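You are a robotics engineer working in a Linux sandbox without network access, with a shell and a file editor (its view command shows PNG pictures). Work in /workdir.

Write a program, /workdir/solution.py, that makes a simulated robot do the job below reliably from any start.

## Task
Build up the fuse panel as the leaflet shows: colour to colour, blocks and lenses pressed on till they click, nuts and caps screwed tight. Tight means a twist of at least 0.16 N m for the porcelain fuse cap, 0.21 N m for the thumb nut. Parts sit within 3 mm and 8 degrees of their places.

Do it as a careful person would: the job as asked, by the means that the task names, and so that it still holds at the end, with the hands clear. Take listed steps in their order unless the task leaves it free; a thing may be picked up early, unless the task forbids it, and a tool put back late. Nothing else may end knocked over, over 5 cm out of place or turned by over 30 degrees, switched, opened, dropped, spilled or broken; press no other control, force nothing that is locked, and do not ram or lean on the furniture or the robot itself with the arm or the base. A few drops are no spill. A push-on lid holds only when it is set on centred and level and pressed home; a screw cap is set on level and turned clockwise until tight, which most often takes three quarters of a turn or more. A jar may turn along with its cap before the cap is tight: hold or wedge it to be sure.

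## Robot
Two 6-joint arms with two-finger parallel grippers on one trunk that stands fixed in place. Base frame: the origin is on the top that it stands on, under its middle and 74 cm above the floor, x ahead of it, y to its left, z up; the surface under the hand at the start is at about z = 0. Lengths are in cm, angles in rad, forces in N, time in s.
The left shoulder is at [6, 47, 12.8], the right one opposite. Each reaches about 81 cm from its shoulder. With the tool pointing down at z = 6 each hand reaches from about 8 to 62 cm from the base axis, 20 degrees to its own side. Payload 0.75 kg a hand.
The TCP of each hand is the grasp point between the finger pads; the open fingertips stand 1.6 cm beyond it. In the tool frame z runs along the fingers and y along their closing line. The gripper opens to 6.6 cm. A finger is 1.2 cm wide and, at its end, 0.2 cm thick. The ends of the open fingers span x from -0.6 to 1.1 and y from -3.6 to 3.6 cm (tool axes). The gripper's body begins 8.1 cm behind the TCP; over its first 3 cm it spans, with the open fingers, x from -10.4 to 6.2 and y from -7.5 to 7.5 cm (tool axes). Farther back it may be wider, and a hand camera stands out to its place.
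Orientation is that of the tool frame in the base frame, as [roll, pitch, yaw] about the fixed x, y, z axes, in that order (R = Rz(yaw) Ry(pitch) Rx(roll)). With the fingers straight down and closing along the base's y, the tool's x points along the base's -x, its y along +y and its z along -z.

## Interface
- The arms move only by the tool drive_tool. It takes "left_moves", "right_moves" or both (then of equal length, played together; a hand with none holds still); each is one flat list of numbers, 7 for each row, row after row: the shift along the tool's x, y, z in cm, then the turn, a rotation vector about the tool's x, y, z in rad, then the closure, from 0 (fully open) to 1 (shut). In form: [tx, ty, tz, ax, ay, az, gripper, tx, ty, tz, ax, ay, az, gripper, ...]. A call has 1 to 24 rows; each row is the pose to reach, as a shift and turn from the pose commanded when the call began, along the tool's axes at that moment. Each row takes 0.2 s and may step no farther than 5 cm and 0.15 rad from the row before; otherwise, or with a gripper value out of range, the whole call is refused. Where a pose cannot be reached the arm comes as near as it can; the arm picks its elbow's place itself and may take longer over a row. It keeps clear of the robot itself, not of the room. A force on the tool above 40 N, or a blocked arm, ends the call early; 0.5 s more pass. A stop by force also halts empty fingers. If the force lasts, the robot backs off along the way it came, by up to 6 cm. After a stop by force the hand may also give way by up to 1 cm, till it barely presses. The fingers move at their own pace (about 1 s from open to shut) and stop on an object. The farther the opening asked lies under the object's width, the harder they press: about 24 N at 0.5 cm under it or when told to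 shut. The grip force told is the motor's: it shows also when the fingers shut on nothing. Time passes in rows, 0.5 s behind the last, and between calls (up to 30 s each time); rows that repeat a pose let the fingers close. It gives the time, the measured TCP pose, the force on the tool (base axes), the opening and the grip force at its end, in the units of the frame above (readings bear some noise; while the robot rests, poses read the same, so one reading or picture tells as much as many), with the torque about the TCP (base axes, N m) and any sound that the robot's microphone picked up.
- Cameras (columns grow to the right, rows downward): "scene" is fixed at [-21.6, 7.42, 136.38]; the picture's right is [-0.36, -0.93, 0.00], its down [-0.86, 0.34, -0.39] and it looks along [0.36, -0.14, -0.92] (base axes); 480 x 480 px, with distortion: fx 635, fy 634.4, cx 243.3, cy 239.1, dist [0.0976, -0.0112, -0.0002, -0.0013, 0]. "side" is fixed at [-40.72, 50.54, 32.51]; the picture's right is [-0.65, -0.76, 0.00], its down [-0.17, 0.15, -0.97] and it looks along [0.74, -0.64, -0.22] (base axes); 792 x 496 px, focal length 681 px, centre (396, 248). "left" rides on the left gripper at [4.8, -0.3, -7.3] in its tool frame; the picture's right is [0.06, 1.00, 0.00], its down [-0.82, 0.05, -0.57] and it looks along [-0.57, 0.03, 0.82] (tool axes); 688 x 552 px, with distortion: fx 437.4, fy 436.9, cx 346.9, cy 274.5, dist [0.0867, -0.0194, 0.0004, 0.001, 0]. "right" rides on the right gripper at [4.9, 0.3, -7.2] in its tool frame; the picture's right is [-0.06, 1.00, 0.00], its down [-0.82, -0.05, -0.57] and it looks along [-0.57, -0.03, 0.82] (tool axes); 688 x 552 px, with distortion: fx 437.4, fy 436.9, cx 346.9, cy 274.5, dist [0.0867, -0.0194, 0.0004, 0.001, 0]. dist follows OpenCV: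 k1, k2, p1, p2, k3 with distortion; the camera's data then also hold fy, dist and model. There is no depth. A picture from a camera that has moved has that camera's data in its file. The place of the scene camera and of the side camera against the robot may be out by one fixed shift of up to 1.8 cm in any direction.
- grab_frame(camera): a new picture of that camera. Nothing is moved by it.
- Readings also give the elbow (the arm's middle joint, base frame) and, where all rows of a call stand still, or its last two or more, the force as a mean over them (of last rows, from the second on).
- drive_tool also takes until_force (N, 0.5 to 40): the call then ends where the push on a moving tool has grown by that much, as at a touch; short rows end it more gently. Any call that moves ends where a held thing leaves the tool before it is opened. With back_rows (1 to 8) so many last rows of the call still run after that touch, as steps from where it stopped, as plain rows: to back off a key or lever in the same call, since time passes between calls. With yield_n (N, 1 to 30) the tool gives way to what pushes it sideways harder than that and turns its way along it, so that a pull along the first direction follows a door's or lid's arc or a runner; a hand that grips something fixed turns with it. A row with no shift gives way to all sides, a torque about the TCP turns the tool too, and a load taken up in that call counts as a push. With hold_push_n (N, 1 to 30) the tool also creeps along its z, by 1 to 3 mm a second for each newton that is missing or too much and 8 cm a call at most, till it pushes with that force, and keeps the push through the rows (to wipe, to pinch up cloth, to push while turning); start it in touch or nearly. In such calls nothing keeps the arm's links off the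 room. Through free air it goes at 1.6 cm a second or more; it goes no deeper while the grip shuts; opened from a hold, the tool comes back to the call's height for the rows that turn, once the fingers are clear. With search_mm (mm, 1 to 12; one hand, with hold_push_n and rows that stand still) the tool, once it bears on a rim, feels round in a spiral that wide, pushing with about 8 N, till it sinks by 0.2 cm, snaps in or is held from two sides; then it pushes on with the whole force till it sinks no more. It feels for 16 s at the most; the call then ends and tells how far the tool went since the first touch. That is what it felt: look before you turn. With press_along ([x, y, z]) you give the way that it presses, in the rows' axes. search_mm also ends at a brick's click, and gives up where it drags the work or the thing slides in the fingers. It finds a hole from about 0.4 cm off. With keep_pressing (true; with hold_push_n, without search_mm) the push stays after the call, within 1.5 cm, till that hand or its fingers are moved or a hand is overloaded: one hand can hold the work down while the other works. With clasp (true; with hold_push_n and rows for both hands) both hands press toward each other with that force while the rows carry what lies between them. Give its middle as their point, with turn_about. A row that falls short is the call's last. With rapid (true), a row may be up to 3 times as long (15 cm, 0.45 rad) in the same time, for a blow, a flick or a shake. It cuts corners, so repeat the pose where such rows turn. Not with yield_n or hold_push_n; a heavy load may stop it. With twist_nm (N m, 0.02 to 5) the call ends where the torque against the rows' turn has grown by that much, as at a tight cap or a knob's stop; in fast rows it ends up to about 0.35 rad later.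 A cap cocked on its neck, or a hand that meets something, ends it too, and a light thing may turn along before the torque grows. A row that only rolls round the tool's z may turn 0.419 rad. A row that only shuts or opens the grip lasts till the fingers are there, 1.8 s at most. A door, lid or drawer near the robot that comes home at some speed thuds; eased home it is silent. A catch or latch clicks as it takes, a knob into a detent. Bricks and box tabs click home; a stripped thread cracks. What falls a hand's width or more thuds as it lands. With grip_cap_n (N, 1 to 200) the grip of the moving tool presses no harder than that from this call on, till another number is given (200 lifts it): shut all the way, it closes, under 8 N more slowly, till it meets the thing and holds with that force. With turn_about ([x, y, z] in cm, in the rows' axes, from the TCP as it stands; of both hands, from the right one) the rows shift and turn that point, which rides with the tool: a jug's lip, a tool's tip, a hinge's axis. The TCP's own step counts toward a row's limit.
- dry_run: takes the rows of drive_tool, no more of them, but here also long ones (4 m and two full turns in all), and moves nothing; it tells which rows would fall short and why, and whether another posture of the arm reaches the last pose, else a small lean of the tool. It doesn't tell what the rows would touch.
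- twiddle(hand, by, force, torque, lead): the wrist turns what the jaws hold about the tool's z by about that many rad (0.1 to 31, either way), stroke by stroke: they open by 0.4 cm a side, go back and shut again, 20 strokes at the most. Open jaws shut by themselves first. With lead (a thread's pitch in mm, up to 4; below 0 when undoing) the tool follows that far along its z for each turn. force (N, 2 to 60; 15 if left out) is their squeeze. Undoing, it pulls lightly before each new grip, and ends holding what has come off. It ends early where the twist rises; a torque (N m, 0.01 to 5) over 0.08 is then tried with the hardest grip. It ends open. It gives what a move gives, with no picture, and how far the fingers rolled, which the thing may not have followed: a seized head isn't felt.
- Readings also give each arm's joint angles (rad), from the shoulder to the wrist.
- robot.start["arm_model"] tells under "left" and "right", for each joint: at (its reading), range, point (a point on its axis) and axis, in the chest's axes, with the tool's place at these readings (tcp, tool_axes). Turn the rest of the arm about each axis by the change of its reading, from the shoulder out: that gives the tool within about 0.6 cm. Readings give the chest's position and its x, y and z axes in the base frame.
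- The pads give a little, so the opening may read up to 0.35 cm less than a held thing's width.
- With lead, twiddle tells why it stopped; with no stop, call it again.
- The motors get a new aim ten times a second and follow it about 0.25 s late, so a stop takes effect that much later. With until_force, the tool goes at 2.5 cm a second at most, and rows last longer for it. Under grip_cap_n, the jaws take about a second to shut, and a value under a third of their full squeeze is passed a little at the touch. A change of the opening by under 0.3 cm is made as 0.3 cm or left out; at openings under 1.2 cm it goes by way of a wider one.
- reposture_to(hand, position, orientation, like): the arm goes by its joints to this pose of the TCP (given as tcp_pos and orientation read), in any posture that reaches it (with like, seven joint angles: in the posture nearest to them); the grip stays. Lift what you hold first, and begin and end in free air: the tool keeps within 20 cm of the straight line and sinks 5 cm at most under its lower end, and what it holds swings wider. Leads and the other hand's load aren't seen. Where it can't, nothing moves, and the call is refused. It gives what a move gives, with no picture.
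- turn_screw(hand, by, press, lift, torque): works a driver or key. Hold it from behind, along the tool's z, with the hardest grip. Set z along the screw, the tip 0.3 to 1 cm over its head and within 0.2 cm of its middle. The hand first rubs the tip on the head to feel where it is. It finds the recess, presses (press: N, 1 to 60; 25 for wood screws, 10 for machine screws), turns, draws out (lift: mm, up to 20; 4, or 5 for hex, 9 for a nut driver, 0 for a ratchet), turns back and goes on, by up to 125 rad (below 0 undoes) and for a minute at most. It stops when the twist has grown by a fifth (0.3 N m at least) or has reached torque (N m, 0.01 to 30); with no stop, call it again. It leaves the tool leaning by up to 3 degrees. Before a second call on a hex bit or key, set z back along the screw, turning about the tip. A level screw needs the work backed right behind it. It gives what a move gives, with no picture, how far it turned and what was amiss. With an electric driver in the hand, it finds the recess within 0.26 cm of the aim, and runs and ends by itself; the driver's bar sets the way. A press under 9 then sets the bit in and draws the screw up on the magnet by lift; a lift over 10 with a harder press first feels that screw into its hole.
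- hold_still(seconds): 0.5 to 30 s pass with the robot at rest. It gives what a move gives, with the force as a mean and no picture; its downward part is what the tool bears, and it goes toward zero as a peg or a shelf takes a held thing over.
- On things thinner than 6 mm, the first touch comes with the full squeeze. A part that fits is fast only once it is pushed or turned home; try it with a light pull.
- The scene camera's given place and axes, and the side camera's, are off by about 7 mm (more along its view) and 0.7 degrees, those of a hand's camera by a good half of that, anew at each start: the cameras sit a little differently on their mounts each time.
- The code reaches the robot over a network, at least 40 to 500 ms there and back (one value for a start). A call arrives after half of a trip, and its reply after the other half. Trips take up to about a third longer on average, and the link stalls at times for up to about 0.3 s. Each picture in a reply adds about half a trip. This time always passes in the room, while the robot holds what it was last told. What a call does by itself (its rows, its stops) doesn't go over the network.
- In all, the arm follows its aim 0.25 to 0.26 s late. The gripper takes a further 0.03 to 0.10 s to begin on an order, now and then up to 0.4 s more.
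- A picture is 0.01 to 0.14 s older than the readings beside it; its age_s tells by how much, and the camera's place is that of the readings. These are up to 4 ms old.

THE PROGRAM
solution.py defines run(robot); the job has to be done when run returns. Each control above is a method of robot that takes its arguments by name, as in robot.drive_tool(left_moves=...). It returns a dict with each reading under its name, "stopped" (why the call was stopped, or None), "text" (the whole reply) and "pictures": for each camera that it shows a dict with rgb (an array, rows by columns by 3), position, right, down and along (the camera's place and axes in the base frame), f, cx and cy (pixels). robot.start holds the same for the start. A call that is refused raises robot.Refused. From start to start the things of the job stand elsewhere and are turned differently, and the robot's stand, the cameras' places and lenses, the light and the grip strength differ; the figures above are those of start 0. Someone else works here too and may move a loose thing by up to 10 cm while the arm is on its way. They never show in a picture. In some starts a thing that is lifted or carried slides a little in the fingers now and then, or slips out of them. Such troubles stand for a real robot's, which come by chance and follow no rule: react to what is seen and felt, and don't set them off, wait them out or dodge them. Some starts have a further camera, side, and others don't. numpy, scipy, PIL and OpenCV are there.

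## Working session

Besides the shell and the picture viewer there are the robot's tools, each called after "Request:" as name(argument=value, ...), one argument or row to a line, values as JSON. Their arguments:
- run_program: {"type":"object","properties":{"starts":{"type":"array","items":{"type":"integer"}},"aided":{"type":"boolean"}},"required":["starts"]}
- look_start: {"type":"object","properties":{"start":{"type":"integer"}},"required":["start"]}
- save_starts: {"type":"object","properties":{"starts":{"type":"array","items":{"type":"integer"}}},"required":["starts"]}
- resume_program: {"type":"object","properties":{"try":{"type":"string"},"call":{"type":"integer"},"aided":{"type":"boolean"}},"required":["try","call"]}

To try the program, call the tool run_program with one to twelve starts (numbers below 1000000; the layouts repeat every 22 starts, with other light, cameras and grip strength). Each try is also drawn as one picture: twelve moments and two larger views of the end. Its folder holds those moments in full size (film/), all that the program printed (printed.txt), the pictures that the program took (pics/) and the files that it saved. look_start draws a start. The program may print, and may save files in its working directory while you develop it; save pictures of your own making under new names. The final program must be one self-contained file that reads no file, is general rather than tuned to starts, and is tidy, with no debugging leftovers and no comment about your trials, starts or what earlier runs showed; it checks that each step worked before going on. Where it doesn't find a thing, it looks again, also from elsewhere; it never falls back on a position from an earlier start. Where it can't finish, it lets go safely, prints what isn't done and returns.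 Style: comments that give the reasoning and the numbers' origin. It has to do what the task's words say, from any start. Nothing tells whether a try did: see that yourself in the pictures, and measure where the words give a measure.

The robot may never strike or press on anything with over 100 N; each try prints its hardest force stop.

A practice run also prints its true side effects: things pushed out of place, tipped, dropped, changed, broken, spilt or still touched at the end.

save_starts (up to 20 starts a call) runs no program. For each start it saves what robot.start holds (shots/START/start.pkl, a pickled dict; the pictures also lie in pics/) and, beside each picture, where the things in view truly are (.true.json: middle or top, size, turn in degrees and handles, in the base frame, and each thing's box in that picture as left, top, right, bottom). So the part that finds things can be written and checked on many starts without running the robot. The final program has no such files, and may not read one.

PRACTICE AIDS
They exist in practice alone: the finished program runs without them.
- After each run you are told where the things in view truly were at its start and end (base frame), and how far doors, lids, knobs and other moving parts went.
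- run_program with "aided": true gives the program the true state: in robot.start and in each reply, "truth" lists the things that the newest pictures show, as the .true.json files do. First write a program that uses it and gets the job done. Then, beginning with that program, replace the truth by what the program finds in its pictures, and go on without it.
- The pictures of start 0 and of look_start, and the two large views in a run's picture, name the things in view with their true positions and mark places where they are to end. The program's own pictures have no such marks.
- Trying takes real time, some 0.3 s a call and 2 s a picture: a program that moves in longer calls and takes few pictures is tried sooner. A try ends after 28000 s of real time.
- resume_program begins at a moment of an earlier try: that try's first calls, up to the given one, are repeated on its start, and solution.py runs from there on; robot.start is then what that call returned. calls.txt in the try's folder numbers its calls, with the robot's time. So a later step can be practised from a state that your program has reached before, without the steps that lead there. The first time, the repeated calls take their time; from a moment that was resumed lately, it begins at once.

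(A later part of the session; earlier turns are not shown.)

```bash
cd /workdir/src; cat s0_about* s1_geometry* s2_models* s3_vision*
```

```text
"""Builds up the fuse panel as its leaflet shows.

The order is the leaflet's: terminal blocks, gauge rings, cartridges, cover,
thumb nuts, lenses, fuse caps. Only the hands' cameras are used.

1. Both hands look over the table. Views of the panel from many postures
   calibrate each arm, whose readings are some degrees off.
2. Each part is looked at again just before it is picked. If it lies on its
   side or out of the right hand's reach, it is first set down anew.
3. Over its place, part and panel are measured in one picture, so that the
   arm's remaining error cancels.
4. A part counts as built in when it was felt to be fast (a click, its depth,
   the twist) and is then seen to sit well. If not, the step is taken up again
   from what the camera shows.
"""
from collections import namedtuple
from contextlib import suppress
from copy import copy
from dataclasses import dataclass, replace
from functools import lru_cache
from itertools import combinations, groupby, islice, product

import cv2
import numpy as np
from scipy.optimize import least_squares
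from scipy.spatial.transform import Rotation

cv2.setNumThreads(1)


class Trouble(Exception):
    """A step did not work out; the message says which."""


class Slipped(Trouble):
    """The robot reports that the held thing has left the fingers."""


# A fit to a picture that shows something unforeseen may also fail in its arithmetic.
MISHAPS = (Trouble, ArithmeticError, ValueError, cv2.error)


# ---------------------------------------------------------------- geometry
# Poses are 4 x 4 matrices; lengths are in cm, angles in rad.

X, Y, Z = np.eye(3)
norm = np.linalg.norm


def rot_x(a):
    c, s = np.cos(a), np.sin(a)
    return np.array([[1, 0, 0], [0, c, -s], [0, s, c]])


def rot_y(a):
    c, s = np.cos(a), np.sin(a)
    return np.array([[c, 0, s], [0, 1, 0], [-s, 0, c]])


def rot_z(a):
    c, s = np.cos(a), np.sin(a)
    return np.array([[c, -s, 0], [s, c, 0], [0, 0, 1]])


def rot(vector):
    return cv2.Rodrigues(np.array(vector, float))[0]


def rotvec(R):
    return Rotation.from_matrix(R).as_rotvec()


def pose(R=np.eye(3), p=(0, 0, 0)):
    T = np.eye(4)
    T[:3, :3], T[:3, 3] = R, p
    return T


def shift(x=0., y=0., z=0.):
    return pose(p=(x, y, z))


def inv(T):
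    return pose(T[:3, :3].T, -T[:3, :3].T @ T[:3, 3])


def apply(T, points):
    return np.asarray(points) @ T[:3, :3].T + T[:3, 3]


def nudged(T, step):
    """T shifted by step[:3] and turned about its own origin by step[3:], in the outer axes."""
    return pose(rot(step[3:]) @ T[:3, :3], T[:3, 3] + step[:3])


def difference(T, origin):
    """The step that nudges origin to T."""
    return np.r_[T[:3, 3] - origin[:3, 3], rotvec(T[:3, :3] @ origin[:3, :3].T)]


def angle_between(a, b):
    return np.arccos(np.clip(a @ b / norm(a) / norm(b), -1, 1))


def yaw_of(T):
    return np.arctan2(T[1, 0], T[0, 0])


def level(T):
    """The nearest pose that lies flat on the table."""
    return pose(rot_z(yaw_of(T)), T[:3, 3] * [1, 1, 0])


def wrap(a):
    return (a + np.pi) % (2 * np.pi) - np.pi


DOWN = np.diag([-1., 1., -1.])      # fingers straight down, closing along y


# -------------------------------------------------------------- kinematics
# Link lengths and joint ranges are those of robot.start["arm_model"]. Of its
# seven joints the third never moves; the other six are a waist, a shoulder,
# an elbow and a spherical wrist.

UPPER_ARM = np.array([5.955, 0., 30.])
FOREARM = 30.
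HAND = 19.975
# Inside the true ranges by a margin for the readings' errors. The elbow is
# kept bent and the wrist on one side of its singularity, so that every pose
# has one posture and straight joint paths join all postures.
JOINT_LOW = np.array([-2.95, -1.75, .45, -1.95, .3, -2.98])
JOINT_HIGH = np.array([2.95, 1.2, 3., 1.95, 2.17, 2.98])


def links(shoulder, q):
    """Elbow, wrist, the six joint axes and the tool's pose at the joint angles q."""
    waist = rot_z(q[0])
    upper = waist @ rot_y(q[1])
    fore = upper @ rot_y(q[2])
    rolled = fore @ rot_z(q[3])
    tool = rolled @ rot_y(q[4]) @ rot_z(q[5])
    elbow = shoulder + upper @ UPPER_ARM
    wrist = elbow + FOREARM * fore[:, 2]
    axes = np.array([Z, waist[:, 1], waist[:, 1], fore[:, 2], rolled[:, 1], tool[:, 2]])
    return elbow, wrist, axes, pose(tool, wrist + HAND * tool[:, 2])


def forward(shoulder, q):
    return links(shoulder, q)[3]


def inverse(shoulder, T):
    """The joint angles for the tool pose T, or None beyond the arm's length."""
    x, y, z = T[:3, 3] - HAND * T[:3, 2] - shoulder
    upper, crook = norm(UPPER_ARM), np.arctan2(UPPER_ARM[0], UPPER_ARM[2])
    cosine = (x * x + y * y + z * z - upper ** 2 - FOREARM ** 2) / (2 * upper * FOREARM)
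    if abs(cosine) > 1:
        return None
    bend = np.arccos(cosine)
    q0, q2 = np.arctan2(y, x), bend + crook
    q1 = np.arctan2(np.hypot(x, y), z) - crook - np.arctan2(FOREARM * np.sin(bend),
                                                            upper + FOREARM * cosine)
    W = (rot_z(q0) @ rot_y(q1 + q2)).T @ T[:3, :3]
    return np.array([q0, q1, q2, np.arctan2(W[1, 2], W[0, 2]),
                     np.arccos(np.clip(W[2, 2], -1, 1)), np.arctan2(W[2, 1], -W[2, 0])])


def jacobian(shoulder, q, point):
    """Shift of a point that rides on the tool, and the tool's turn, per rad of each joint."""
    elbow, wrist, axes, _ = links(shoulder, q)
    pivots = np.array([shoulder, shoulder, elbow, wrist, wrist, wrist])
    return np.r_[np.cross(axes, point - pivots).T, axes.T]


def weight_torque(shoulder, q):
    """Torque (N m) of the arm's own weight about each joint, for links of about 0.75 kg."""
    elbow, wrist, axes, tool = links(shoulder, q)
    pivots = np.array([shoulder, shoulder, elbow, wrist, wrist, wrist])
    torque = np.zeros(6)
    for centre, joints in (((shoulder + elbow) / 2, 2), ((elbow + wrist) / 2, 3),
                           (wrist + 9 * tool[:3, 2], 6)):
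        lever = (centre - pivots[:joints]) / 100
        torque[:joints] += 7.3 * (lever[:, 0] * axes[:joints, 1] - lever[:, 1] * axes[:joints, 0])
    return torque


# ------------------------------------------------------------------ models
# A model is a list of convex shapes. Dimensions were measured by fitting
# these shapes to hand-camera pictures from many sides.

# layer: higher ones cover lower ones. foot: edges below this z lie in their
# own shadow and are not used. facing: a flat mark that shows to this side only.
# glossy: a flat face that may mirror a lamp.
Shape = namedtuple('Shape', 'points colour layer foot facing glossy',
                   defaults=(0, -99., None, False))


def lathe(profile, x=0., y=0., sides=32):
    """Points of a body of revolution with the given (radius, z) profile."""
    a = np.arange(sides) * 2 * np.pi / sides
    return np.concatenate([np.c_[x + r * np.cos(a), y + r * np.sin(a), np.full(sides, z)]
                           for r, z in profile])


def box(x, y, size_x, size_y, bottom, top, rounding=0.):
    signs = np.array(list(product((-1, 1), repeat=3)))
    half = np.array([size_x, size_y, top - bottom]) / 2 - rounding
    corners = signs * half + [x, y, (bottom + top) / 2]
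    if not rounding:
        return corners
    octant = [[np.cos(a) * np.cos(e), np.sin(a) * np.cos(e), np.sin(e)]
              for a in np.radians([0, 30, 60, 90]) for e in np.radians([0, 30, 60])] + [Z]
    return (corners[:, None] + rounding * signs[:, None] * np.array(octant)).reshape(-1, 3)


# The panel's frame: x along the board, y toward the sockets, z = 0 on the table.
BOARD = (26., 13.6, 1.4)
SOCKETS = {'green': (-6.5, 3.), 'red': (0., 3.), 'blue': (6.5, 3.)}
CLIPS = {'blue': (-10.8, 2.6), 'green': (10.8, 2.6)}
LAMPS = [(-6.5, -4.2), (0., -4.2), (6.5, -4.2)]
STUDS = [(-10.8, -4.2), (10.8, -4.2)]
POSTS = [(-10.8, 6.25), (10.8, 6.25)]
NECK_TOP, SPACER_TOP, BULB_TOP, STUD_TOP = 4.01, 3.95, 5.49, 5.96
PLATE, RIB_Y, RIB_TOP = .3, -1., 1.7        # the cover's thickness, and the rib that it is held by


def bare_panel():
    top = BOARD[2]
    shapes = [Shape(box(0, 0, 25.91, 13.55, 0, top, .08), 'board', 0, 1.)]
    for x, y in SOCKETS.values():
        shapes += [Shape(box(x, y, 5.15, 5.15, top, 3.01, .2), 'white', 2, 2.5),
                   Shape(lathe([(1.65, 3.01), (1.65, 3.91), (1.55, NECK_TOP)], x, y), 'brass', 3),
                   Shape(lathe([(1.35, NECK_TOP)], x, y), 'any', 3)]
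    for x, y in LAMPS:
        shapes += [Shape(lathe([(.71, top), (.71, 4.37)], x, y), 'black', 4),
                   Shape(lathe([(.54, 4.37), (.54, 5.16), (.38, BULB_TOP)], x, y), 'bulb', 4)]
    for colour, (x, y) in CLIPS.items():
        shapes.append(Shape(box(x, y, 1.43, 4.6, top, top), colour, 1))
        for end in (-1, 1):
            shapes += [Shape(box(x, y + end * 2.1, 2.2, 1.1, top, 2.), 'any', 2),
                       Shape(box(x, y + end * 2.51, 2.2, .28, 2., 2.), 'steel', 2.5)]
    for places, radius in ((STUDS, .8), (POSTS, .4)):
        for x, y in places:
            shapes += [Shape(lathe([(radius, top), (radius, SPACER_TOP)], x, y), 'any', 4),
                       Shape(lathe([(radius, SPACER_TOP)], x, y), 'steel', 4)]
    for x, y in STUDS:
        shapes.append(Shape(lathe([(.39, SPACER_TOP), (.39, 5.76), (.24, STUD_TOP)], x, y),
                            'steel', 4))
    return shapes


def disc(radius, z, colour, x=0., y=0., layer=0, side=1, glossy=False):
    return Shape(lathe([(radius, z)], x, y), colour, layer, facing=side * Z, glossy=glossy)


@lru_cache(maxsize=None)
def part_model(kind, colour, lying=False):
    """A part's shapes, upright as it is built in, with z = 0 at its underside."""
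    if kind == 'ring' and lying:        # the light falls on its wall, and its hole hardly shows
        return [Shape(lathe([(1.22, 0), (1.22, 1.78)]), colour),
                disc(1.22, 1.78, colour), disc(1.22, 0, colour, side=-1)]
    if kind == 'ring':
        return [Shape(lathe([(1.24, 0), (1.24, 1.78)]), 'dark ' + colour, foot=.5),
                disc(1.24, 1.78, colour, glossy=True), disc(.57, 1.58, 'black', layer=1),
                disc(1.24, 0, colour, side=-1), disc(.57, 0, 'black', layer=1, side=-1)]
    if kind == 'nut':
        return [Shape(lathe([(.85, 0), (.85, .5)]), 'brass', foot=.3),
                Shape(lathe([(1.46, .5), (1.46, 1.5)]), 'dark brass', foot=.3),
                disc(1.46, 1.5, 'brass', glossy=True), disc(.42, 1.5, 'dark brass'),
                disc(1.46, .5, 'brass', side=-1, glossy=True), disc(.45, 0, 'black', side=-1)]
    if kind == 'lens':
        return [Shape(lathe([(1.04, 0), (1.04, 1.66), (.84, 1.97), (.3, 2.1)]), 'orange'),
                disc(.72, 0, 'any', side=-1)]
    if kind == 'block':
        return [Shape(box(0, 0, 1.485, 4.6, 0, 2.06, .1), colour)] + [
            disc(.26, 2.1, 'brass', y=y, layer=1) for y in (-1.45, -.48, .48, 1.45)]
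    if kind == 'cartridge':
        body = [(.5, 0, 1.25, 'any'), (1.04, 1.25, 2.2, 'dark white'), (1.04, 2.2, 3.75, colour),
                (1.04, 3.75, 4.5, 'white'), (.9, 4.5, 4.8, 'steel')]
        return [Shape(lathe([(r, low), (r, high)]), coat, glossy=coat == 'steel')
                for r, low, high, coat in body] + [disc(.535, 4.8, colour)]
    if kind == 'cap':
        return [Shape(lathe([(1.97, 0), (1.97, 1.42)]), 'brass'), disc(1.75, 0, 'any', side=-1),
                Shape(lathe([(2.07, 1.42), (2.07, 5.3), (1.77, 5.8)]), 'white'),
                disc(1.77, 5.8, 'white'), disc(.66, 5.8, 'dark grey')]
    # The cover, in the frame of the panel that it fits.
    shapes = [Shape(box(0, 0, 26, 13.6, PLATE, PLATE), 'grey'),
              Shape(box(0, RIB_Y, 17.5, .8, PLATE, RIB_TOP), 'any', 2)]
    for name, (x, y) in SOCKETS.items():
        shapes += [Shape(lathe([(2.79, PLATE)], x, y + .03, 64), name, 1),
                   Shape(lathe([(2.4, PLATE)], x, y + .03, 64), 'any', 1)]
    return shapes + [disc(radius, PLATE, 'table', x, y, 1)
                     for places, radius in ((LAMPS, .83), (STUDS, .47)) for x, y in places]


def placed(model, T, layer, floor):
    """What shows above a floor of a model that is moved into another model's frame."""
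    shapes = [s._replace(points=apply(T, s.points), layer=layer + s.layer / 100, foot=floor + .1,
                         facing=None if s.facing is None else T[:3, :3] @ s.facing) for s in model]
    return [s._replace(points=np.maximum(s.points, [-99, -99, floor]))
            for s in shapes if s.points[:, 2].max() > floor + .05]


def muted(model):
    """Shapes that hide what lies behind them, but whose own edges are not used."""
    return [shape._replace(colour='any') for shape in model]


def panel_model(built):
    """The panel with the parts built in. Their edges are not used, as they sit with some play."""
    model = bare_panel()
    layer, floor = 4, NECK_TOP
    for cover in (part for part in built if part.kind == 'cover'):
        # Little of the panel itself shows now, so it is located by its cover.
        layer, floor = 9, cover.pose[2, 3] + PLATE
        plate = [s._replace(points=apply(cover.pose, s.points), layer=(5, 6, 9)[s.layer],
                            colour='any' if s.colour == 'table' else s.colour)
                 for s in cover.model]
        standing = placed([shape for shape in model if shape.layer == 4], np.eye(4), layer, floor)
        model = muted(model + standing) + plate
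    for part in built:
        if part.kind == 'block':
            model += muted(placed(part.model, part.pose, 2.7, 2.))
        elif part.kind != 'cover':
            model += muted(placed(part.model, part.pose, layer, floor))
    return model


def finger_shapes(width):
    """The edges of both fingers that the hand's camera sees, in the tool's frame."""
    blade = np.array([[.873, 0, 1.6], [.873, .132, 1.6], [-.13, 0, 1.586],
                      [-2.148, .565, -4], [1.585, 1.782, -2]])
    return [Shape((blade + [0, width / 2, 0]) * [1, side, 1], 'black', foot=-1.95)
            for side in (-1, 1)]


def finger_screens(width):
    """Hulls that cover all of the fingers and their carriages in the hand's picture."""
    blade = [[.873, 0, 1.6], [.873, .132, 1.6], [-.13, 0, 1.586],
             [-3.05, .82, -6.5], [1.98, 2.7, -4]]
    carriage = [[2.52, .6, -4.2], [2.52, 9, -4.2], [-3.05, 9, -6.5], [-3.05, .82, -6.5]]
    return [(np.array(hull) + [0, width / 2, 0]) * [1, side, 1]
            for hull in (blade, carriage) for side in (-1, 1)]


# ------------------------------------------------------------------ vision
# Things are located by drawing their model into the picture and moving it
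# until its outlines lie on colour edges.

# Typical colours, once a picture is balanced so that the table reads as listed.
COLOURS = dict(table=(150, 150, 112), board=(86, 61, 46), white=(200, 185, 154),
               brass=(160, 115, 45), red=(170, 48, 38), green=(68, 130, 62), blue=(58, 82, 135),
               orange=(215, 100, 12), black=(30, 24, 19), bulb=(182, 167, 131),
               steel=(140, 126, 100), grey=(155, 145, 128), glare=(245, 240, 195), any=(0, 0, 0))
< truncated lines 356-380 >
...for the table
    red = warm - green              # log of R / G
    bright = rgb[..., 1]
    rules = (('black', rgb.max(-1) < 38),
             ('blue', warm < -.08),
             ('green', (red < -.14) & (green > .22)),
             ('orange', (red > .55) & (green > .03) & (warm > .75)),
             ('red', (red > .55) & (green < -.13)),
             ('brass', (warm > .36) & (green > .17)),
             ('glare', (bright > 225) & (warm > .17)),
             ('table', (abs(green - .15) < .055) & (abs(warm - .14) < .13)),
             ('white', (abs(green - .04) < .06) & (abs(warm - .11) < .17) & (bright > 70)))
    return np.select([rule for _, rule in rules], [COLOUR_INDEX[name] for name, _ in rules],
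                     ANY).astype(np.uint8)


def tint(rgb):
    """Two hue coordinates and a brightness, scaled so that 1 is a clear difference."""
    total = rgb.sum(-1, keepdims=True) + 30
    return np.concatenate([(rgb[..., :1] - rgb[..., 1:2]) / total * 10,
                           (rgb[..., 2:] - rgb[..., 1:2]) / total * 10, np.log(total) * 1.2], -1)


TINTS = tint(np.array(list(COLOURS.values()), np.float32))
# Polished brass mirrors the room: its hue tells much, its brightness little.
TINT_WEIGHTS = np.array([(1, 1, .15 if name == 'polished' else 1) for name in COLOURS], np.float32)


@lru_cache(maxsize=2)
def straightening(size, f, fy, cx, cy, distortion):
    lens = np.array([[f, 0, cx], [0, fy, cy], [0, 0, 1]])
    ideal = np.array([[f, 0, cx], [0, f, cy], [0, 0, 1]])
    return cv2.initUndistortRectifyMap(lens, np.array(distortion), None, ideal, size, cv2.CV_32FC1)


def camera_pose(picture):
    return pose(np.array([picture[k] for k in ('right', 'down', 'along')]).T, picture['position'])


class View:
    """A hand camera's picture, freed of distortion, with the arm's readings at the time."""

    def __init__(self, arm, picture):
        self.arm, self.read, self.joints, self.width = arm, arm.read, arm.joints, arm.width
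        self.f, self.centre = picture['f'], np.array([picture['cx'], picture['cy']])
        self.size = picture['rgb'].shape[1::-1]
        maps = straightening(self.size, self.f, picture.get('fy', self.f), *self.centre,
                             tuple(picture.get('dist', np.zeros(5))))
        rgb = cv2.remap(picture['rgb'], *maps, cv2.INTER_CUBIC, borderMode=cv2.BORDER_REPLICATE)
        self.rgb = cv2.GaussianBlur(rgb, (0, 0), .7)
        self.rim = ~self.inside(np.stack(maps, -1), 1)
        self.refresh()

    def refresh(self):
        """Work out the camera's place and what the fingers hide from the arm's calibration."""
        self.tool = self.arm.corrected(self.read, self.joints)
        self.camera = self.tool @ self.arm.mount
        self.gain, self.known_classes = self.arm.gain, None
        hidden = self.rim.astype(np.uint8)
        for hull in finger_screens(self.width):
            uv = self.pixels(apply(inv(self.arm.mount), hull))
            cv2.fillConvexPoly(hidden, cv2.convexHull(np.round(uv).astype(np.int32)), 1)
        margin = 7 if self.arm.calibrated else 41
        self.hidden = cv2.dilate(hidden, np.ones((margin, margin), np.uint8)) > 0

    @property
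    def classes(self):
        if self.known_classes is None:
            self.known_classes = classify(self.rgb * self.gain)
        return self.known_classes

    def shows(self, *colours):
        return np.isin(self.classes, [COLOUR_INDEX[name] for name in colours]) & ~self.hidden

    def window(self, point, radius):
        """The part of the view round a point in the room, which is quicker to work on."""
        seen = apply(inv(self.camera), point)
        half = radius * self.f * norm(seen) / max(seen[2], 1) ** 2 + 12
        uv = self.pixels(seen)
        u0, v0 = np.clip(uv - half, 0, np.array(self.size) - 12).astype(int)
        u1, v1 = np.clip(uv + half, [u0 + 12, v0 + 12], self.size).astype(int)
        part = copy(self)
        part.centre, part.size = self.centre - [u0, v0], (u1 - u0, v1 - v0)
        part.rgb, part.rim, part.hidden, part.known_classes = (
            None if picture is None else picture[v0:v1, u0:u1]
            for picture in (self.rgb, self.rim, self.hidden, self.known_classes))
        return part

    def pixels(self, in_camera):
        return in_camera[..., :2] / np.maximum(in_camera[..., 2:], .5) * self.f + self.centre

    def project(self, points):
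        return self.pixels(apply(inv(self.camera), points))

    def inside(self, uv, margin=0):
        return ((uv >= margin) & (uv <= np.array(self.size) - 1 - margin)).all(-1)

    def sees(self, points):
        uv = self.project(np.atleast_2d(points))
        ok = self.inside(uv)
        u, v = np.round(uv[ok]).astype(int).T
        ok[ok] = ~self.hidden[v, u]
        return ok

    def ground(self, uv, z):
        """Where the rays through the pixels uv meet the height z."""
        uv = np.asarray(uv, float)
        rays = np.concatenate([(uv - self.centre) / self.f, np.ones_like(uv[..., :1])], -1)
        rays = rays @ self.camera[:3, :3].T
        eye = self.camera[:3, 3]
        return eye + rays * (z - eye[2]) / np.minimum(rays[..., 2:], -1e-3)

    def sample(self, uv):
        uv = uv.astype(np.float32)
        return self.gain * cv2.remap(self.rgb, uv[..., 0], uv[..., 1], cv2.INTER_LINEAR,
                                     borderMode=cv2.BORDER_REPLICATE)


def paint(view, model, to_camera):
    """Draw the shapes back to front: the picture of their indices, and their silhouettes."""
    eye = inv(to_camera)[:3, 3]

    def nearness(i):
        points = model[i].points
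        low, high = points.min(0), points.max(0)
        return (model[i].layer, -round(norm((low + high)[:2] / 2 - eye[:2]), 2),
                -max(low[2] - eye[2], eye[2] - high[2], 0), i)

    labels = np.full(view.size[::-1], -1, np.int16)
    silhouettes = []
    for i in sorted(range(len(model)), key=nearness):
        shape = model[i]
        if shape.facing is not None and (eye - shape.points[0]) @ shape.facing <= 0:
            continue
        points = apply(to_camera, shape.points)
        uv = view.pixels(points)
        if points[:, 2].min() < 1 or (uv.max(0) < 0).any() or (uv.min(0) > view.size).any():
            continue
        hull = cv2.convexHull(uv.astype(np.float32), returnPoints=False)[:, 0]
        cv2.fillConvexPoly(labels, np.round(uv[hull] * 16).astype(np.int32), i, shift=4)
        hull = np.r_[hull, hull[0]]
        silhouettes.append((i, shape.points[hull], uv[hull], points[hull, 2]))
    return labels, silhouettes


# Sample points on a model's visible outlines, with the colours expected on both sides.
Outline = namedtuple('Outline', 'points uv normals inner outer glossy')


def outline(view, model, to_camera, behind='table', spacing=6., hidden=None):
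    labels, silhouettes = paint(view, model, to_camera)
    if not silhouettes:
        return None
    rank = np.full(len(model) + 1, -1)
    points, normals, shape = [], [], []
    for order, (i, corners, uv, depth) in enumerate(silhouettes):
        rank[i] = order
        edges = np.diff(uv, axis=0)
        lengths = np.hypot(*edges.T) + 1e-9
        ends = np.r_[0, np.cumsum(lengths)]
        along = np.arange(spacing / 2, ends[-1], spacing)
        k = np.searchsorted(ends, along) - 1
        part = (along - ends[k]) / lengths[k]
        part = (part * depth[k] / (part * depth[k] + (1 - part) * depth[k + 1]))[:, None]
        points.append(corners[k] * (1 - part) + corners[k + 1] * part)
        normals.append(edges[k, ::-1] * [1, -1] / lengths[k, None])
        shape.append(np.full(len(k), i))
    points, normals, shape = map(np.concatenate, (points, normals, shape))
    uv = view.pixels(apply(to_camera, points))
    ok = view.inside(uv, 4) & (points[:, 2] > np.array([s.foot for s in model])[shape])
    points, normals, shape, uv = points[ok], normals[ok], shape[ok], uv[ok]

    def beside(picture, distance):
        u, v = np.round(uv + distance * normals).astype(int).T
        return picture[v, u]

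    colour = np.array([COLOUR_INDEX[s.colour] for s in model] + [COLOUR_INDEX[behind]])
    beyond = beside(labels, 2.5)
    inner, outer = colour[shape], colour[beyond]
    ok = (beside(labels, -2) == shape) & (rank[beyond] < rank[shape])
    ok &= (inner != outer) & (inner != ANY) & ~beside(view.hidden if hidden is None else hidden, 0)
    if ok.sum() < 10:
        return None
    glossy = np.array([s.glossy for s in model] + [False])[[shape, beyond],]
    return Outline(points[ok], uv[ok], normals[ok], inner[ok], outer[ok], glossy[:, ok])


def edge_scores(view, line, reach):
    """For each sample, how well each place along its normal looks like the expected edge."""
    steps = np.arange(-reach - 3, reach + 4)
    places = line.uv[:, None] + steps[:, None] * line.normals[:, None]
    aside = 1.2 * line.normals[:, None, ::-1] * [1, -1]
    profile = (view.sample(places + aside) + view.sample(places - aside)) / 2
    tints = tint(profile)
    inner, outer = (tints[:, :-6] + tints[:, 1:-5]) / 2, (tints[:, 6:] + tints[:, 5:-1]) / 2
    slope = norm(profile[:, 2:] - profile[:, :-2], axis=2)
    before, here, after = slope[:, 1:-3], slope[:, 2:-2], slope[:, 3:-1]
    summit = np.clip((before - after) / (2 * np.minimum(before - 2 * here + after, -1e-3)), -.5, .5)
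    unknown = (line.outer == ANY)[:, None]

    def likeness(inner_colour, outer_colour):
        want_inner, want_outer = TINTS[inner_colour][:, None], TINTS[outer_colour][:, None]
        weight = (TINT_WEIGHTS[inner_colour] * TINT_WEIGHTS[outer_colour])[:, None]
        miss_inner = (weight * (inner - want_inner) ** 2).sum(2)
        miss_outer = np.where(unknown, .5, (weight * (outer - want_outer) ** 2).sum(2))
        change = np.where(unknown[..., None], outer - inner, weight * (want_outer - want_inner))
        contrast = ((outer - inner) * change).sum(2) / ((change ** 2).sum(2) + 1e-2)
        return np.clip(2 * contrast, 0, 1) / (1 + miss_inner / 1.5) / (1 + miss_outer / 1.5)

    score = likeness(line.inner, line.outer)
    if line.glossy.any():
        glaring = np.where(line.glossy, GLARE, [line.inner, line.outer])
        score = np.maximum(score, .6 * likeness(*glaring))
    return score * here / (here + 8) * ((here >= before) & (here > after)), steps[3:-3] + summit


def sensitivity(view, camera, T, line):
    """Each sample's place along its normal (px), and its change per step of the pose T."""
    levers = line.points @ T[:3, :3].T
    seen = apply(inv(camera), levers + T[:3, 3])
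    depth = seen[:, 2:]
    pull = np.c_[line.normals, -(line.normals * seen[:, :2]).sum(1, keepdims=True) / depth]
    pull = (pull * view.f / depth) @ camera[:3, :3].T
    return (view.pixels(seen) * line.normals).sum(1), np.c_[pull, np.cross(levers, pull)]


# quality: the share of the outline that lies on a fitting edge, 0.75 to 0.9 at best.
# information: the inverse covariance of the pose that the edges alone give.
Fit = namedtuple('Fit', 'pose quality count information')


def fit(view, model, guess, spread, reaches=(24, 10, 4), camera=None, start=None, **drawing):
    """Fit a model's pose to the picture, drawn toward the guess as its spread says."""
    camera = view.camera if camera is None else camera
    prior = np.diag(1 / np.square(spread))
    T = guess if start is None else start
    for reach in reaches:
        line = outline(view, model, inv(camera) @ T, **drawing)
        if line is None:
            return Fit(T, 0., 0, np.zeros((6, 6)))
        score, offset = edge_scores(view, line, reach)
        best = np.argsort(-score, 1)[:, :3]
        score = np.take_along_axis(score, best, 1)
        edges = (line.uv * line.normals).sum(1)[:, None] + np.take_along_axis(offset, best, 1)
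        # Each sample weighs its three best edges; the tolerance narrows as the model settles.
        for tolerance in np.geomspace(reach / 2, max(reach / 10, .7), 7):
            places, J = sensitivity(view, camera, T, line)
            miss = edges - places[:, None]
            weights = score * np.exp(-miss ** 2 / (2 * tolerance ** 2))
            weights /= weights.sum(1, keepdims=True) + .08
            information = J.T @ (J * weights.sum(1, keepdims=True)) / (2 * tolerance) ** 2
            gradient = J.T @ (weights * miss).sum(1) / (2 * tolerance) ** 2
            T = nudged(T, np.linalg.solve(information + prior,
                                          gradient + prior @ difference(guess, T)))
    return Fit(T, weights.sum(1).mean(), len(weights), information)


def scan(view, model, guess, span, camera=None, **drawing):
    """The best pose on a grid of +-span (three of its six are not 0), as a start for fit."""
    camera = view.camera if camera is None else camera
    line = outline(view, model, inv(camera) @ guess, spacing=10, **drawing)
    if line is None:
        return guess
    J = sensitivity(view, camera, guess, line)[1].astype(np.float32)
    counts = np.minimum(span * np.sqrt((J ** 2).mean(0)) / 2, 14).astype(int)
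    ticks = [np.linspace(-s, s, 2 * n + 1) if n else [0] for s, n in zip(span, counts)]
    steps = np.stack(np.meshgrid(*ticks), -1).reshape(-1, 6).astype(np.float32)
    reach = 80
    score = edge_scores(view, line, reach)[0].astype(np.float32)
    score = cv2.blur(cv2.dilate(score, np.ones((1, 5), np.uint8)), (5, 1))
    score[:, [0, -1]] = 0
    total = sum(row[np.clip(steps @ pull + reach + .5, 0, 2 * reach).astype(int)]
                for row, pull in zip(score, J))
    return nudged(guess, steps[total.argmax()])


PLAIN = ('white', 'brass', 'red', 'green', 'blue', 'orange')


def agreement(view, model, T):
    """How well the model's coloured areas match the picture (0 to 1), and the share in sight."""
    labels = paint(view, model, inv(view.camera) @ T)[0]
    names = [s.colour.removeprefix('dark ') for s in model]
    wanted = np.array([COLOUR_INDEX[n] if n in PLAIN else ANY for n in names] + [ANY])
    # Walls, and flat faces that stand on edge, take on the table's colour, so they count for less.
    on_edge = [s.facing is not None and abs(T[2, :3] @ s.facing) < .5 for s in model]
    weight = np.array([(.1 if edge else .3 if s.colour != n else 1.) * (n in PLAIN)
                       for s, n, edge in zip(model, names, on_edge)] + [0.], np.float32)[labels]
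    body, seen = labels >= 0, ~view.hidden
    if not (body & seen).any():
        return 0., 0.
    classes = view.classes
    hits = np.where(classes == wanted[labels], 1., .6 * (classes == GLARE))
    distance = cv2.distanceTransform((~body).astype(np.uint8), cv2.DIST_L2, 3)
    near = (distance > 1.5) & (distance < .7 * view.f / norm(T[:3, 3] - view.camera[:3, 3]))
    spill = np.isin(classes[near & seen], wanted[wanted != ANY]).sum()
    points = np.concatenate([s.points for s in model])[::5]
    return ((hits * weight)[seen].sum() / (weight[seen].sum() + spill + 1),
            view.sees(apply(T, points)).mean())
```

```bash
cd /workdir/src; cat s4_arm* s5_parts*
```

```text
# -------------------------------------------------------------------- arms

# Friction holds each joint until the command leads it by about this much (rad).
DEAD_BAND = np.array([.005, .007, .0075, .002, .002, .0055])
FULL_WIDTH = 6.6
SHOULDERS = {'left': np.array([6., 47., 12.8]), 'right': np.array([6., -47., 12.8])}


def read_pose(reply, hand):
    roll, pitch, yaw = reply[hand + '_orientation']
    return pose(rot_z(yaw) @ rot_y(pitch) @ rot_x(roll), reply[hand + '_tcp_pos'])


class Arm:
    """One arm, addressed by true poses: it allows for the readings' errors and for friction."""

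    def __init__(self, robot, hand):
        self.robot, self.hand = robot, hand
        self.shoulder = SHOULDERS[hand]
        self.signs = np.array([-1, 1, 1, -1, 1, -1]) if hand == 'left' else np.ones(6)
        self.take(robot.start)
        self.given_mount = inv(self.read) @ camera_pose(robot.start['pictures'][hand])
        self.mount = self.given_mount
        self.offset, self.flex = np.zeros(6), np.zeros(6)
        self.gain = np.ones(3, np.float32)
        self.fingers, self.sightings, self.calibrated = None, [], False
        self.play = np.zeros(6)         # how far the command leads each joint
        self.opening = FULL_WIDTH       # the opening last asked for
        self.heard = ''                 # the sounds since this was last emptied

    def take(self, reply):
        self.reply = reply
        self.read = read_pose(reply, self.hand)
        self.joints = np.delete(reply[self.hand + '_joint angles'], 2) * self.signs
        self.width = reply[self.hand + '_width']

    def error(self, q):
        """By how much the true joint angles exceed the readings."""
        return self.offset + self.flex * weight_torque(self.shoulder, q)

    def corrected(self, read, joints):
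        return (read @ inv(forward(self.shoulder, joints))
                @ forward(self.shoulder, joints + self.error(joints)))

    @property
    def tool(self):
        return self.corrected(self.read, self.joints)

    @property
    def posture(self):
        q = inverse(self.shoulder, self.tool)
        return self.joints + self.error(self.joints) if q is None else q

    def leeway(self, q):
        """How far each joint is from the nearer end of its range."""
        return np.minimum(q - self.offset - JOINT_LOW, JOINT_HIGH - q + self.offset)

    def solve(self, T):
        """The true joint angles for a tool pose, or None if it is out of range."""
        q = inverse(self.shoulder, T)
        return q if q is not None and self.leeway(q).min() > 0 else None

    def look(self):
        picture = self.robot.grab_frame(camera=self.hand)['pictures'][self.hand]
        return View(self, picture)

    def drive(self, steps, **options):
        """One call through poses in the tool's frame; False if a stop asked for ends it."""
        rows = [[*step[:3, 3], *rotvec(step[:3, :3]), 1 - self.opening / FULL_WIDTH]
                for step in steps]
        try:
            self.take(self.robot.drive_tool(**{self.hand + '_moves': np.ravel(rows).tolist()},
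                                            **options))
        except self.robot.Refused as refusal:
            raise Trouble(f'a move of the {self.hand} arm was refused: {refusal}') from None
        self.heard += self.reply.get('heard') or ''
        stopped = self.reply['stopped']
        if stopped or 'hold_push_n' in options:
            self.play = np.zeros(6)
        if stopped and 'left the tool' in stopped:
            raise Slipped(f'a part slipped out of the {self.hand} hand')
        if stopped and not options.keys() & {'until_force', 'twist_nm', 'search_mm'}:
            raise Trouble(f'the {self.hand} arm was stopped: {stopped}')
        return not stopped

    def strides(self, path):
        """Each step of a joint path in rows: a row may go 5 cm and turn 0.15 rad."""
        poses = [forward(self.shoulder, q) for q in path]
        steps = np.array([difference(b, a) for a, b in zip(poses, poses[1:])])
        return np.maximum(norm(steps[:, :3], axis=1) / 4.8, norm(steps[:, 3:], axis=1) / .144)

    def follow(self, path, speed=.85, **options):
        """Go through true joint angles at a share of the top speed, easing in and out."""
        here, play = self.posture, self.play
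        path = np.array([here, *path])
        distance = np.r_[0, np.cumsum(self.strides(path) + 1e-6)]
        count = int(distance[-1] / speed + min(1.5, 4 * distance[-1])) + 1
        ramp = np.minimum(np.minimum(np.arange(count) + 1, np.arange(count, 0, -1) * .8), 2)
        marks = np.cumsum(ramp) / ramp.sum() * distance[-1]
        stations = np.array([np.interp(marks, distance, joint) for joint in path.T]).T
        commands = [here - self.error(here) + play]
        turning_point = here
        for q in stations:
            # The command leads each joint by its dead band, the way it has to go.
            moving = abs(q - turning_point) > .0006
            play = np.where(moving, DEAD_BAND * np.sign(q - turning_point), play)
            turning_point = np.where(moving, q, turning_point)
            command = q - self.error(q) + play
            pieces = int(self.strides([commands[-1], command])[0]) + 1
            commands += list(np.linspace(commands[-1], command, pieces + 1)[1:])
        # A joint that is left at the edge of its dead band creeps on, so the lead is taken back.
        commands += [commands[-1], commands[-1] - .8 * play]
        poses = [forward(self.shoulder, q) for q in commands]
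        while len(poses) > 1:
            # About 20 rows a call keep its whole turn under half a revolution.
            count = 20 if len(poses) > 23 else len(poses) - 1
            if not self.drive([inv(poses[0]) @ T for T in poses[1:count + 1]], **options):
                return False
            poses = poses[count:]
        # After a short move, what a joint fell short by still lies in its play.
        small = abs(path - here).max(0) < .03
        self.play = np.clip(.2 * play + small * (path[-1] - self.posture), -DEAD_BAND, DEAD_BAND)
        return True

    def line(self, start, end):
        """Joint angles along the straight line between two poses, or None if out of range."""
        step = difference(end, start)
        count = int(max(norm(step[:3]), 15 * norm(step[3:]))) + 1
        path = [self.solve(nudged(start, step * (i + 1) / count)) for i in range(count)]
        return None if any(q is None for q in path) else path

    def slide(self, T, speed=.5, **options):
        path = self.line(self.tool, T)
        if path is None:
            raise Trouble(f'the {self.hand} arm cannot reach that far')
        return self.follow(path, speed, **options)

    def settle(self, T, point=np.zeros(3), tolerance=.03, tries=5):
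        """Bring a point that rides on the tool to where the tool pose T puts it.

        The big joints stick and slip by a millimetre or so; the last of the
        sideways error is taken out with the wrist, which tilts the tool by 0.3
        degrees for each millimetre.
        """
        for _ in range(tries):
            tool = self.tool
            miss = np.r_[apply(T, point) - apply(tool, point), difference(T, tool)[3:]]
            if norm(miss[:3]) > .25 or norm(miss[3:]) > .03:
                self.slide(T)
            elif norm(miss[:2]) > tolerance or abs(miss[5]) > tolerance / 5:
                q = self.posture
                J = jacobian(self.shoulder, q, apply(tool, point))[[0, 1, 5], 3:]
                self.follow([q + np.r_[0, 0, 0, np.linalg.solve(J, miss[[0, 1, 5]])]])
            else:
                break

    def set_opening(self, opening, **options):
        self.opening = float(np.clip(opening, 0, FULL_WIDTH))
        self.drive([np.eye(4)], **options)

    def press(self, force, seconds=1., aside=np.zeros(3), **options):
        """Push straight down with a force, and shift the command sideways meanwhile."""
        R = self.tool[:3, :3]
        return self.drive([shift(*aside @ R)] * round(seconds * 5), hold_push_n=force,
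                          press_along=(-R[2]).tolist(), **options)

    @property
    def twist(self):
        """The torque (N m) that the wrist exerts, clockwise from above."""
        return -self.read[:3, 2] @ self.reply[self.hand + '_torque']

    def find_fingers(self, views):
        """Where the open fingers truly are, in the tool's frame that the given mount implies."""
        view = copy(views[0])
        view.rgb = np.mean([v.rgb for v in views], axis=0).astype(np.uint8)     # blurs all else
        model = finger_shapes(view.width)
        drawing = dict(camera=self.given_mount, behind='any', hidden=view.rim)
        fits = []
        for corner in product((-.6, 0, .6), repeat=3):      # edges within a finger can mislead
            start = scan(view, model, shift(*corner), np.array([.6, .6, .6, 0, 0, 0]), **drawing)
            fits.append(fit(view, model, np.eye(4), [.5] * 3 + [.006] * 3, (16, 10, 6, 4, 3),
                            start=start, spacing=4, **drawing))
        return max(fits, key=lambda found: found.quality)

    def note_panel(self, view, found):
        """Keep a sighting of the panel for the calibration."""
        # The arm's own scatter, 0.3 mm and 0.1 degrees at the hand, as it shows at the panel.
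        lever = np.eye(6)
        lever[:3, 3:] = np.cross(np.eye(3), found.pose[:3, 3] - view.tool[:3, 3]).T
        scatter = lever @ np.diag(np.square([.03] * 3 + [.002] * 3)) @ lever.T
        self.sightings.append((view.read, view.joints, view.camera, found.pose,
                               whitening(found.information, scatter)))

    def misses(self, x, panel):
        """Adopt the calibration x; how far the fingers and the panel then are from their pictures.

        x holds the joints' offsets, their flex per N m and the mount's error,
        in units of their usual spread.
        """
        self.offset = x[:6] * [.02, .02, .02, .05, .05, .05]
        self.flex = [0, 0, .0008, -.0055, -.006, 0] + x[6:12] * [0, .0005, .001, .002, .002, 0]
        self.mount = nudged(self.given_mount, x[12:] * [.4, .4, .4, .01, .01, .01])
        weight = whitening(self.fingers.information, np.diag(np.square([.015] * 3 + [.002] * 3)))
        rows = [weight @ difference(self.given_mount @ inv(self.mount), self.fingers.pose)]
        for read, joints, assumed, seen, weight in self.sightings:
            camera = self.corrected(read, joints) @ self.mount
            rows.append(weight @ difference(assumed @ inv(camera) @ panel, seen))
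        return np.concatenate(rows)


def whitening(information, scatter):
    covariance = np.linalg.inv(information + 1e-3 * np.eye(6)) + scatter
    return np.linalg.cholesky(np.linalg.inv(covariance)).T


def calibrate(arms, guess):
    """Calibrate the arms so that all their sightings show one panel, flat on the table."""
    def panel(x):
        return nudged(guess, x[:6] * [3, 3, .02, .001, .001, .2])

    def misses(x):
        own = x[6:].reshape(-1, 18)
        return np.concatenate([x] + [arm.misses(y, panel(x)) for arm, y in zip(arms, own)])

    x = least_squares(misses, np.zeros(6 + 18 * len(arms)), loss='soft_l1', f_scale=2,
                      max_nfev=15).x
    misses(x)
    for arm in arms:
        arm.calibrated = True
    return panel(x)


# ------------------------------------------------------------------- parts

# width: between the fingers when it is built in. waist: height of the middle
# of its coloured area, where it is also held when it is only moved.
Kind = namedtuple('Kind', 'width height waist')
KINDS = {'block': Kind(1.485, 2.06, 1.03), 'ring': Kind(2.48, 1.78, 1.),
         'cartridge': Kind(2.08, 4.8, 3.2), 'nut': Kind(2.92, 1.5, .85),
         'lens': Kind(2.08, 2.1, 1.), 'cap': Kind(4.14, 5.8, 3.6), 'cover': Kind(.8, RIB_TOP, 0.)}
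# Which parts a patch of each colour may belong to. Caps come first, since
# their brass collars would pass for nuts.
SEEDS = {'white': ('cap',), 'red': ('ring', 'cartridge'), 'green': ('ring', 'cartridge', 'block'),
         'blue': ('ring', 'cartridge', 'block'), 'orange': ('lens',), 'brass': ('nut',)}
ON_TABLE = (1., 1., .03, .004, .004, .3)        # spread of a pose that rests on the table
ROUGHLY = (3., 3., 3., .1, .1, .1)              # the same, seen by an arm not yet calibrated


@dataclass(eq=False)
class Part:
    kind: str
    colour: str
    pose: np.ndarray
    score: float = 0.       # how well it matched its best picture: 0.8 and more when sure
    distance: float = 30.   # from where that was taken
    top: float = 0.         # a block's or ring's: evidence that its top is where its pose says

    def __str__(self):
        return f'{self.colour} {self.kind}'

    @property
    def model(self):
        return part_model(self.kind, self.colour, abs(self.pose[2, 2]) < .5)

    @property
    def points(self):
        return apply(self.pose, np.concatenate([shape.points for shape in self.model]))

    @property
    def waist(self):
        return apply(self.pose, [0, 0, KINDS[self.kind].waist])

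    @property
    def footprint(self):
        return cv2.convexHull(self.points[:, :2].astype(np.float32))

    @property
    def upright(self):
        return self.pose[2, 2] > .9

    @property
    def trust(self):
        """Ranks rival readings of one thing.

        From afar a squat part may seem to lie on its side, and a cap explains
        more of a picture than the nut that its collar resembles.
        """
        unlikely = not self.upright and self.kind in ('ring', 'nut', 'lens')
        return self.score - self.distance * (.01 + .004 * unlikely) + .15 * (self.kind == 'cap')

    def resting(self, R, x, y):
        """This part turned to R and lying on the table, with its waist above (x, y)."""
        part = replace(self, pose=pose(R))
        part.pose[:3, 3] = [x, y, 0] - np.r_[part.waist[:2], part.points[:, 2].min()]
        return part


def headed(R, count):
    return [rot_z(k * np.pi / 6) @ R for k in range(count)]


def rests(kind):
    """The usual ways that a part lies on a table, as lists of rotations 30 degrees apart."""
    upright, lying, over = [np.eye(3)], headed(rot_y(np.pi / 2), 12), [rot_x(np.pi)]
    # Which end of a block or ring is its top is settled afterwards.
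    return {'block': [headed(np.eye(3), 6), lying, headed(rot_x(np.pi / 2), 12)],
            'ring': [upright], 'cartridge': [upright, lying]}.get(kind, [upright, lying, over])


def screw_evidence(view, block):
    """Above 0 if the view shows that the block's screws are where its pose says, else below."""
    evidence = 0.
    for side in (1, -1):
        spots = apply(block.pose, [[0, y, 1.03 + side * 1.07] for y in (-1.45, -.48, .48, 1.45)])
        sight = view.camera[:3, 3] - spots.mean(0)
        facing = side * block.pose[:3, 2] @ sight / norm(sight)
        uv = view.project(spots[view.sees(spots)])
        if facing < .2 or len(uv) < 2:
            continue
        around = np.mgrid[-2:3, -2:3].reshape(2, -1).T * 20 / norm(sight)
        green, warm = hues(view.sample(uv[:, None] + around))
        brass = ((warm - green > .05) & (warm > .2)).any(1).mean()
        if brass > .5 or norm(sight) < 38:      # from farther off they may be too small to show
            evidence += side * (2 * brass - 1) * min(facing * 60 / norm(sight), 2)
    return evidence


def funnel_evidence(view, ring):
    """The same for the funnel in a ring's top, which shows from close by and from above.

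    The funnel's colour differs from the face round it by 10 % and more; on the
    underside the same two circles differ by under 4 %.
    """
    side, height = round(ring.pose[2, 2]), KINDS['ring'].height
    circles = apply(ring.pose, lathe([(radius, height * (side > 0)) for radius in (.72, .92)]))
    if not side or ring.distance > 17 or not view.sees(circles).all():
        return 0.
    funnel, face = np.log(view.sample(view.project(circles).reshape(2, -1, 2)) + 10)
    return side * (1. if np.median(abs(funnel - face).mean(1)) > .065 else -1.)


# The two ends of these parts have one outline, and are told apart by a detail.
TOP_MARKS = {'block': screw_evidence, 'ring': funnel_evidence}


def with_top(part, evidence):
    """The part, turned over if that is what the evidence says."""
    over = shift(z=KINDS[part.kind].height) @ pose(rot_y(np.pi)) if evidence < 0 else np.eye(4)
    return replace(part, pose=part.pose @ over, top=abs(evidence))


def measure(view, part, reaches=(10, 4)):
    """The part with its pose on the table refined and scored in this view."""
    window = view.window(part.waist, KINDS[part.kind].height / 2 + 2.6)
    guess = shift(z=-part.points[:, 2].min()) @ part.pose
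    found = fit(window, part.model, guess, ON_TABLE, reaches, spacing=4)
    part = replace(part, pose=found.pose, distance=norm(part.waist - view.camera[:3, 3]))
    if part.kind in TOP_MARKS:
        part = with_top(part, TOP_MARKS[part.kind](window, part))
    match, in_sight = agreement(window, part.model, part.pose)
    return replace(part, score=np.sqrt(match * min(found.quality / .7, 1)) * min(in_sight + .3, 1))


def lined_up(view, part, middle):
    """The part shifted so that one of its own patches of colour lies round the pixel middle."""
    labels = paint(view, part.model, inv(view.camera) @ part.pose)[0]
    coloured = np.array([shape.colour.endswith(part.colour) for shape in part.model] + [False])
    stats, middles = cv2.connectedComponentsWithStats(coloured[labels].astype(np.uint8))[2:]
    height = part.waist[2]
    return [replace(part, pose=shift(*view.ground(middle, height) - view.ground(own, height))
                    @ part.pose)
            for own, area in zip(middles[1:], stats[1:, cv2.CC_STAT_AREA]) if area > 12]


def identify(view, colour, middle, kinds=(), tumbled=False):
    """The part and pose that best explain the patch of colour round the pixel middle.

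    A ring on its side has so plain an outline that other things would pass
    for it. It is thought of only if tumbled says that there may be one.
    """
    def match(part):
        return agreement(view, part.model, part.pose)[0]

    place = view.ground(middle, 1.5)
    view = view.window(place, 6)
    middle = view.project(place)
    options = []
    for kind in kinds or SEEDS[colour]:
        for way in rests(kind):
            tries = [Part(kind, colour, np.eye(4)).resting(R, 0, 0) for R in way]
            under = view.ground(middle, tries[0].waist[2])
            best = max((replace(part, pose=shift(*under[:2]) @ part.pose) for part in tries),
                       key=match)
            options.append(max([best] + lined_up(view, best, middle), key=match))
    options = sorted(((match(part), part) for part in options), key=lambda entry: -entry[0])
    measured = [measure(view, part, (16, 8, 4)) for share, part in options[:3]
                if share > max(.25, .7 * options[0][0])]
    if tumbled and all(part.score < .72 for part in measured):
        # Its area is much the same at any heading, so each one is fitted.
        ring, under = Part('ring', colour, np.eye(4)), view.ground(middle, KINDS['ring'].width / 2)
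        measured += [measure(view, ring.resting(R, *under[:2]), (16, 8, 4))
                     for R in headed(rot_y(np.pi / 2), 6)]
    return max(measured, key=lambda part: part.trust, default=None)


def identify_raised(view, colour, middle, kind):
    """The same for a part that lies on something else: it is read as if at the board's height."""
    floor, view = shift(z=BOARD[2]), copy(view)
    view.camera = inv(floor) @ view.camera
    part = identify(view, colour, middle, [kind], kind == 'ring')
    return part and replace(part, pose=floor @ part.pose)


def triangulated(readings):
    """For any readings (eye, part) whose sight lines meet: (their support, the part there)."""
    for some in (*combinations(readings, 3), *combinations(readings, 2)):
        ways = np.array([(part.waist - eye) / norm(part.waist - eye) for eye, part in some])
        across = np.concatenate([np.eye(3) - np.outer(way, way) for way in ways])
        eyes = np.concatenate([eye - way * (way @ eye) for way, (eye, _) in zip(ways, some)])
        point = np.linalg.lstsq(across, eyes, rcond=None)[0]
        apart = max(angle_between(a, b) for a, b in combinations(ways, 2)) > .25
        if apart and abs(across @ point - eyes).max() < .35 and .3 < point[2] < 8:
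            best = max((part for _, part in some), key=lambda part: part.score)
            yield (sum(part.score - .3 for _, part in some),
                   replace(best, pose=shift(*point - best.waist) @ best.pose))


def patches(view, colour, smallest=.4, largest=40.):
    """The patches of a colour whose area (cm2) is in range: their middle pixels, largest first."""
    mask = view.shows(*((colour, 'glare') if colour == 'brass' else (colour,))).astype(np.uint8)
    mask = cv2.morphologyEx(mask, cv2.MORPH_OPEN, np.ones((3, 3), np.uint8))
    count, labels, stats, middles = cv2.connectedComponentsWithStats(mask)
    found = []
    for i in 1 + np.argsort(-stats[1:, cv2.CC_STAT_AREA]):
        scale = norm(view.ground(middles[i], 1.5) - view.camera[:3, 3]) / view.f
        if smallest < stats[i, cv2.CC_STAT_AREA] * scale ** 2 < largest and scale * view.f < 62:
            found.append(middles[i])
    return found


def on_open_table(view, middle):
    """Whether the table shows round this pixel, as it does not round a printed or fixed thing."""
    circle = lathe([(2.6, 0), (3.4, 0)], *view.ground(middle, 1.)[:2], sides=16)
    u, v = np.round(view.project(circle[view.sees(circle)])).astype(int).T
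    return len(u) > 8 and (view.classes[v, u] == COLOUR_INDEX['table']).mean() > .4


def silhouette(view, points):
    """The pixels that the hull of these points covers."""
    mask = np.zeros(view.size[::-1], np.uint8)
    seen = apply(inv(view.camera), points)
    if seen[:, 2].max() > 1:
        hull = cv2.convexHull(np.round(view.pixels(seen)).astype(np.int32))
        cv2.fillConvexPoly(mask, hull, 1)
    return mask > 0


def vanished(view, part):
    """Whether the view shows bare table where the part was."""
    if view.sees(part.points[::5]).mean() < .5 or norm(part.waist - view.camera[:3, 3]) > 45:
        return False
    window = view.window(part.waist, 15 if part.kind == 'cover' else 5)
    place = silhouette(window, part.points) & ~window.hidden
    return place.sum() > 50 and window.shows('table')[place].mean() > .8


def find_plate(view, model, height, spread):
    """Fit the panel or the cover, starting from any two of its three coloured marks."""
    marks = {colour: [view.ground(middle, height) for middle in patches(view, colour, .5, 12)]
             for colour in SOCKETS}
    guesses = []
    for first, second in combinations(SOCKETS, 2):
        a, b = np.array([[*SOCKETS[colour], height] for colour in (first, second)])
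        for p, q in product(marks[first], marks[second]):
            if abs(norm(q - p) / norm(b - a) - 1) < .2:
                R = rot_z(np.arctan2(*(q - p)[1::-1]) - np.arctan2(*(b - a)[1::-1]))
                guess = pose(R, (p + q) / 2 - R @ (a + b) / 2)
                if all(norm(difference(guess, other) * [1, 1, 1, 9, 9, 9]) > 1.5
                       for other in guesses):
                    guesses.append(guess)
    span = np.array([1.5, 1.5, 0, 0, 0, .12])
    fits = [fit(view, model, guess, spread, start=scan(view, model, guess, span))
            for guess in guesses]
    return max((found for found in fits if found.quality > .6 and found.count > 100),
               key=lambda found: found.quality * found.count, default=None)
```

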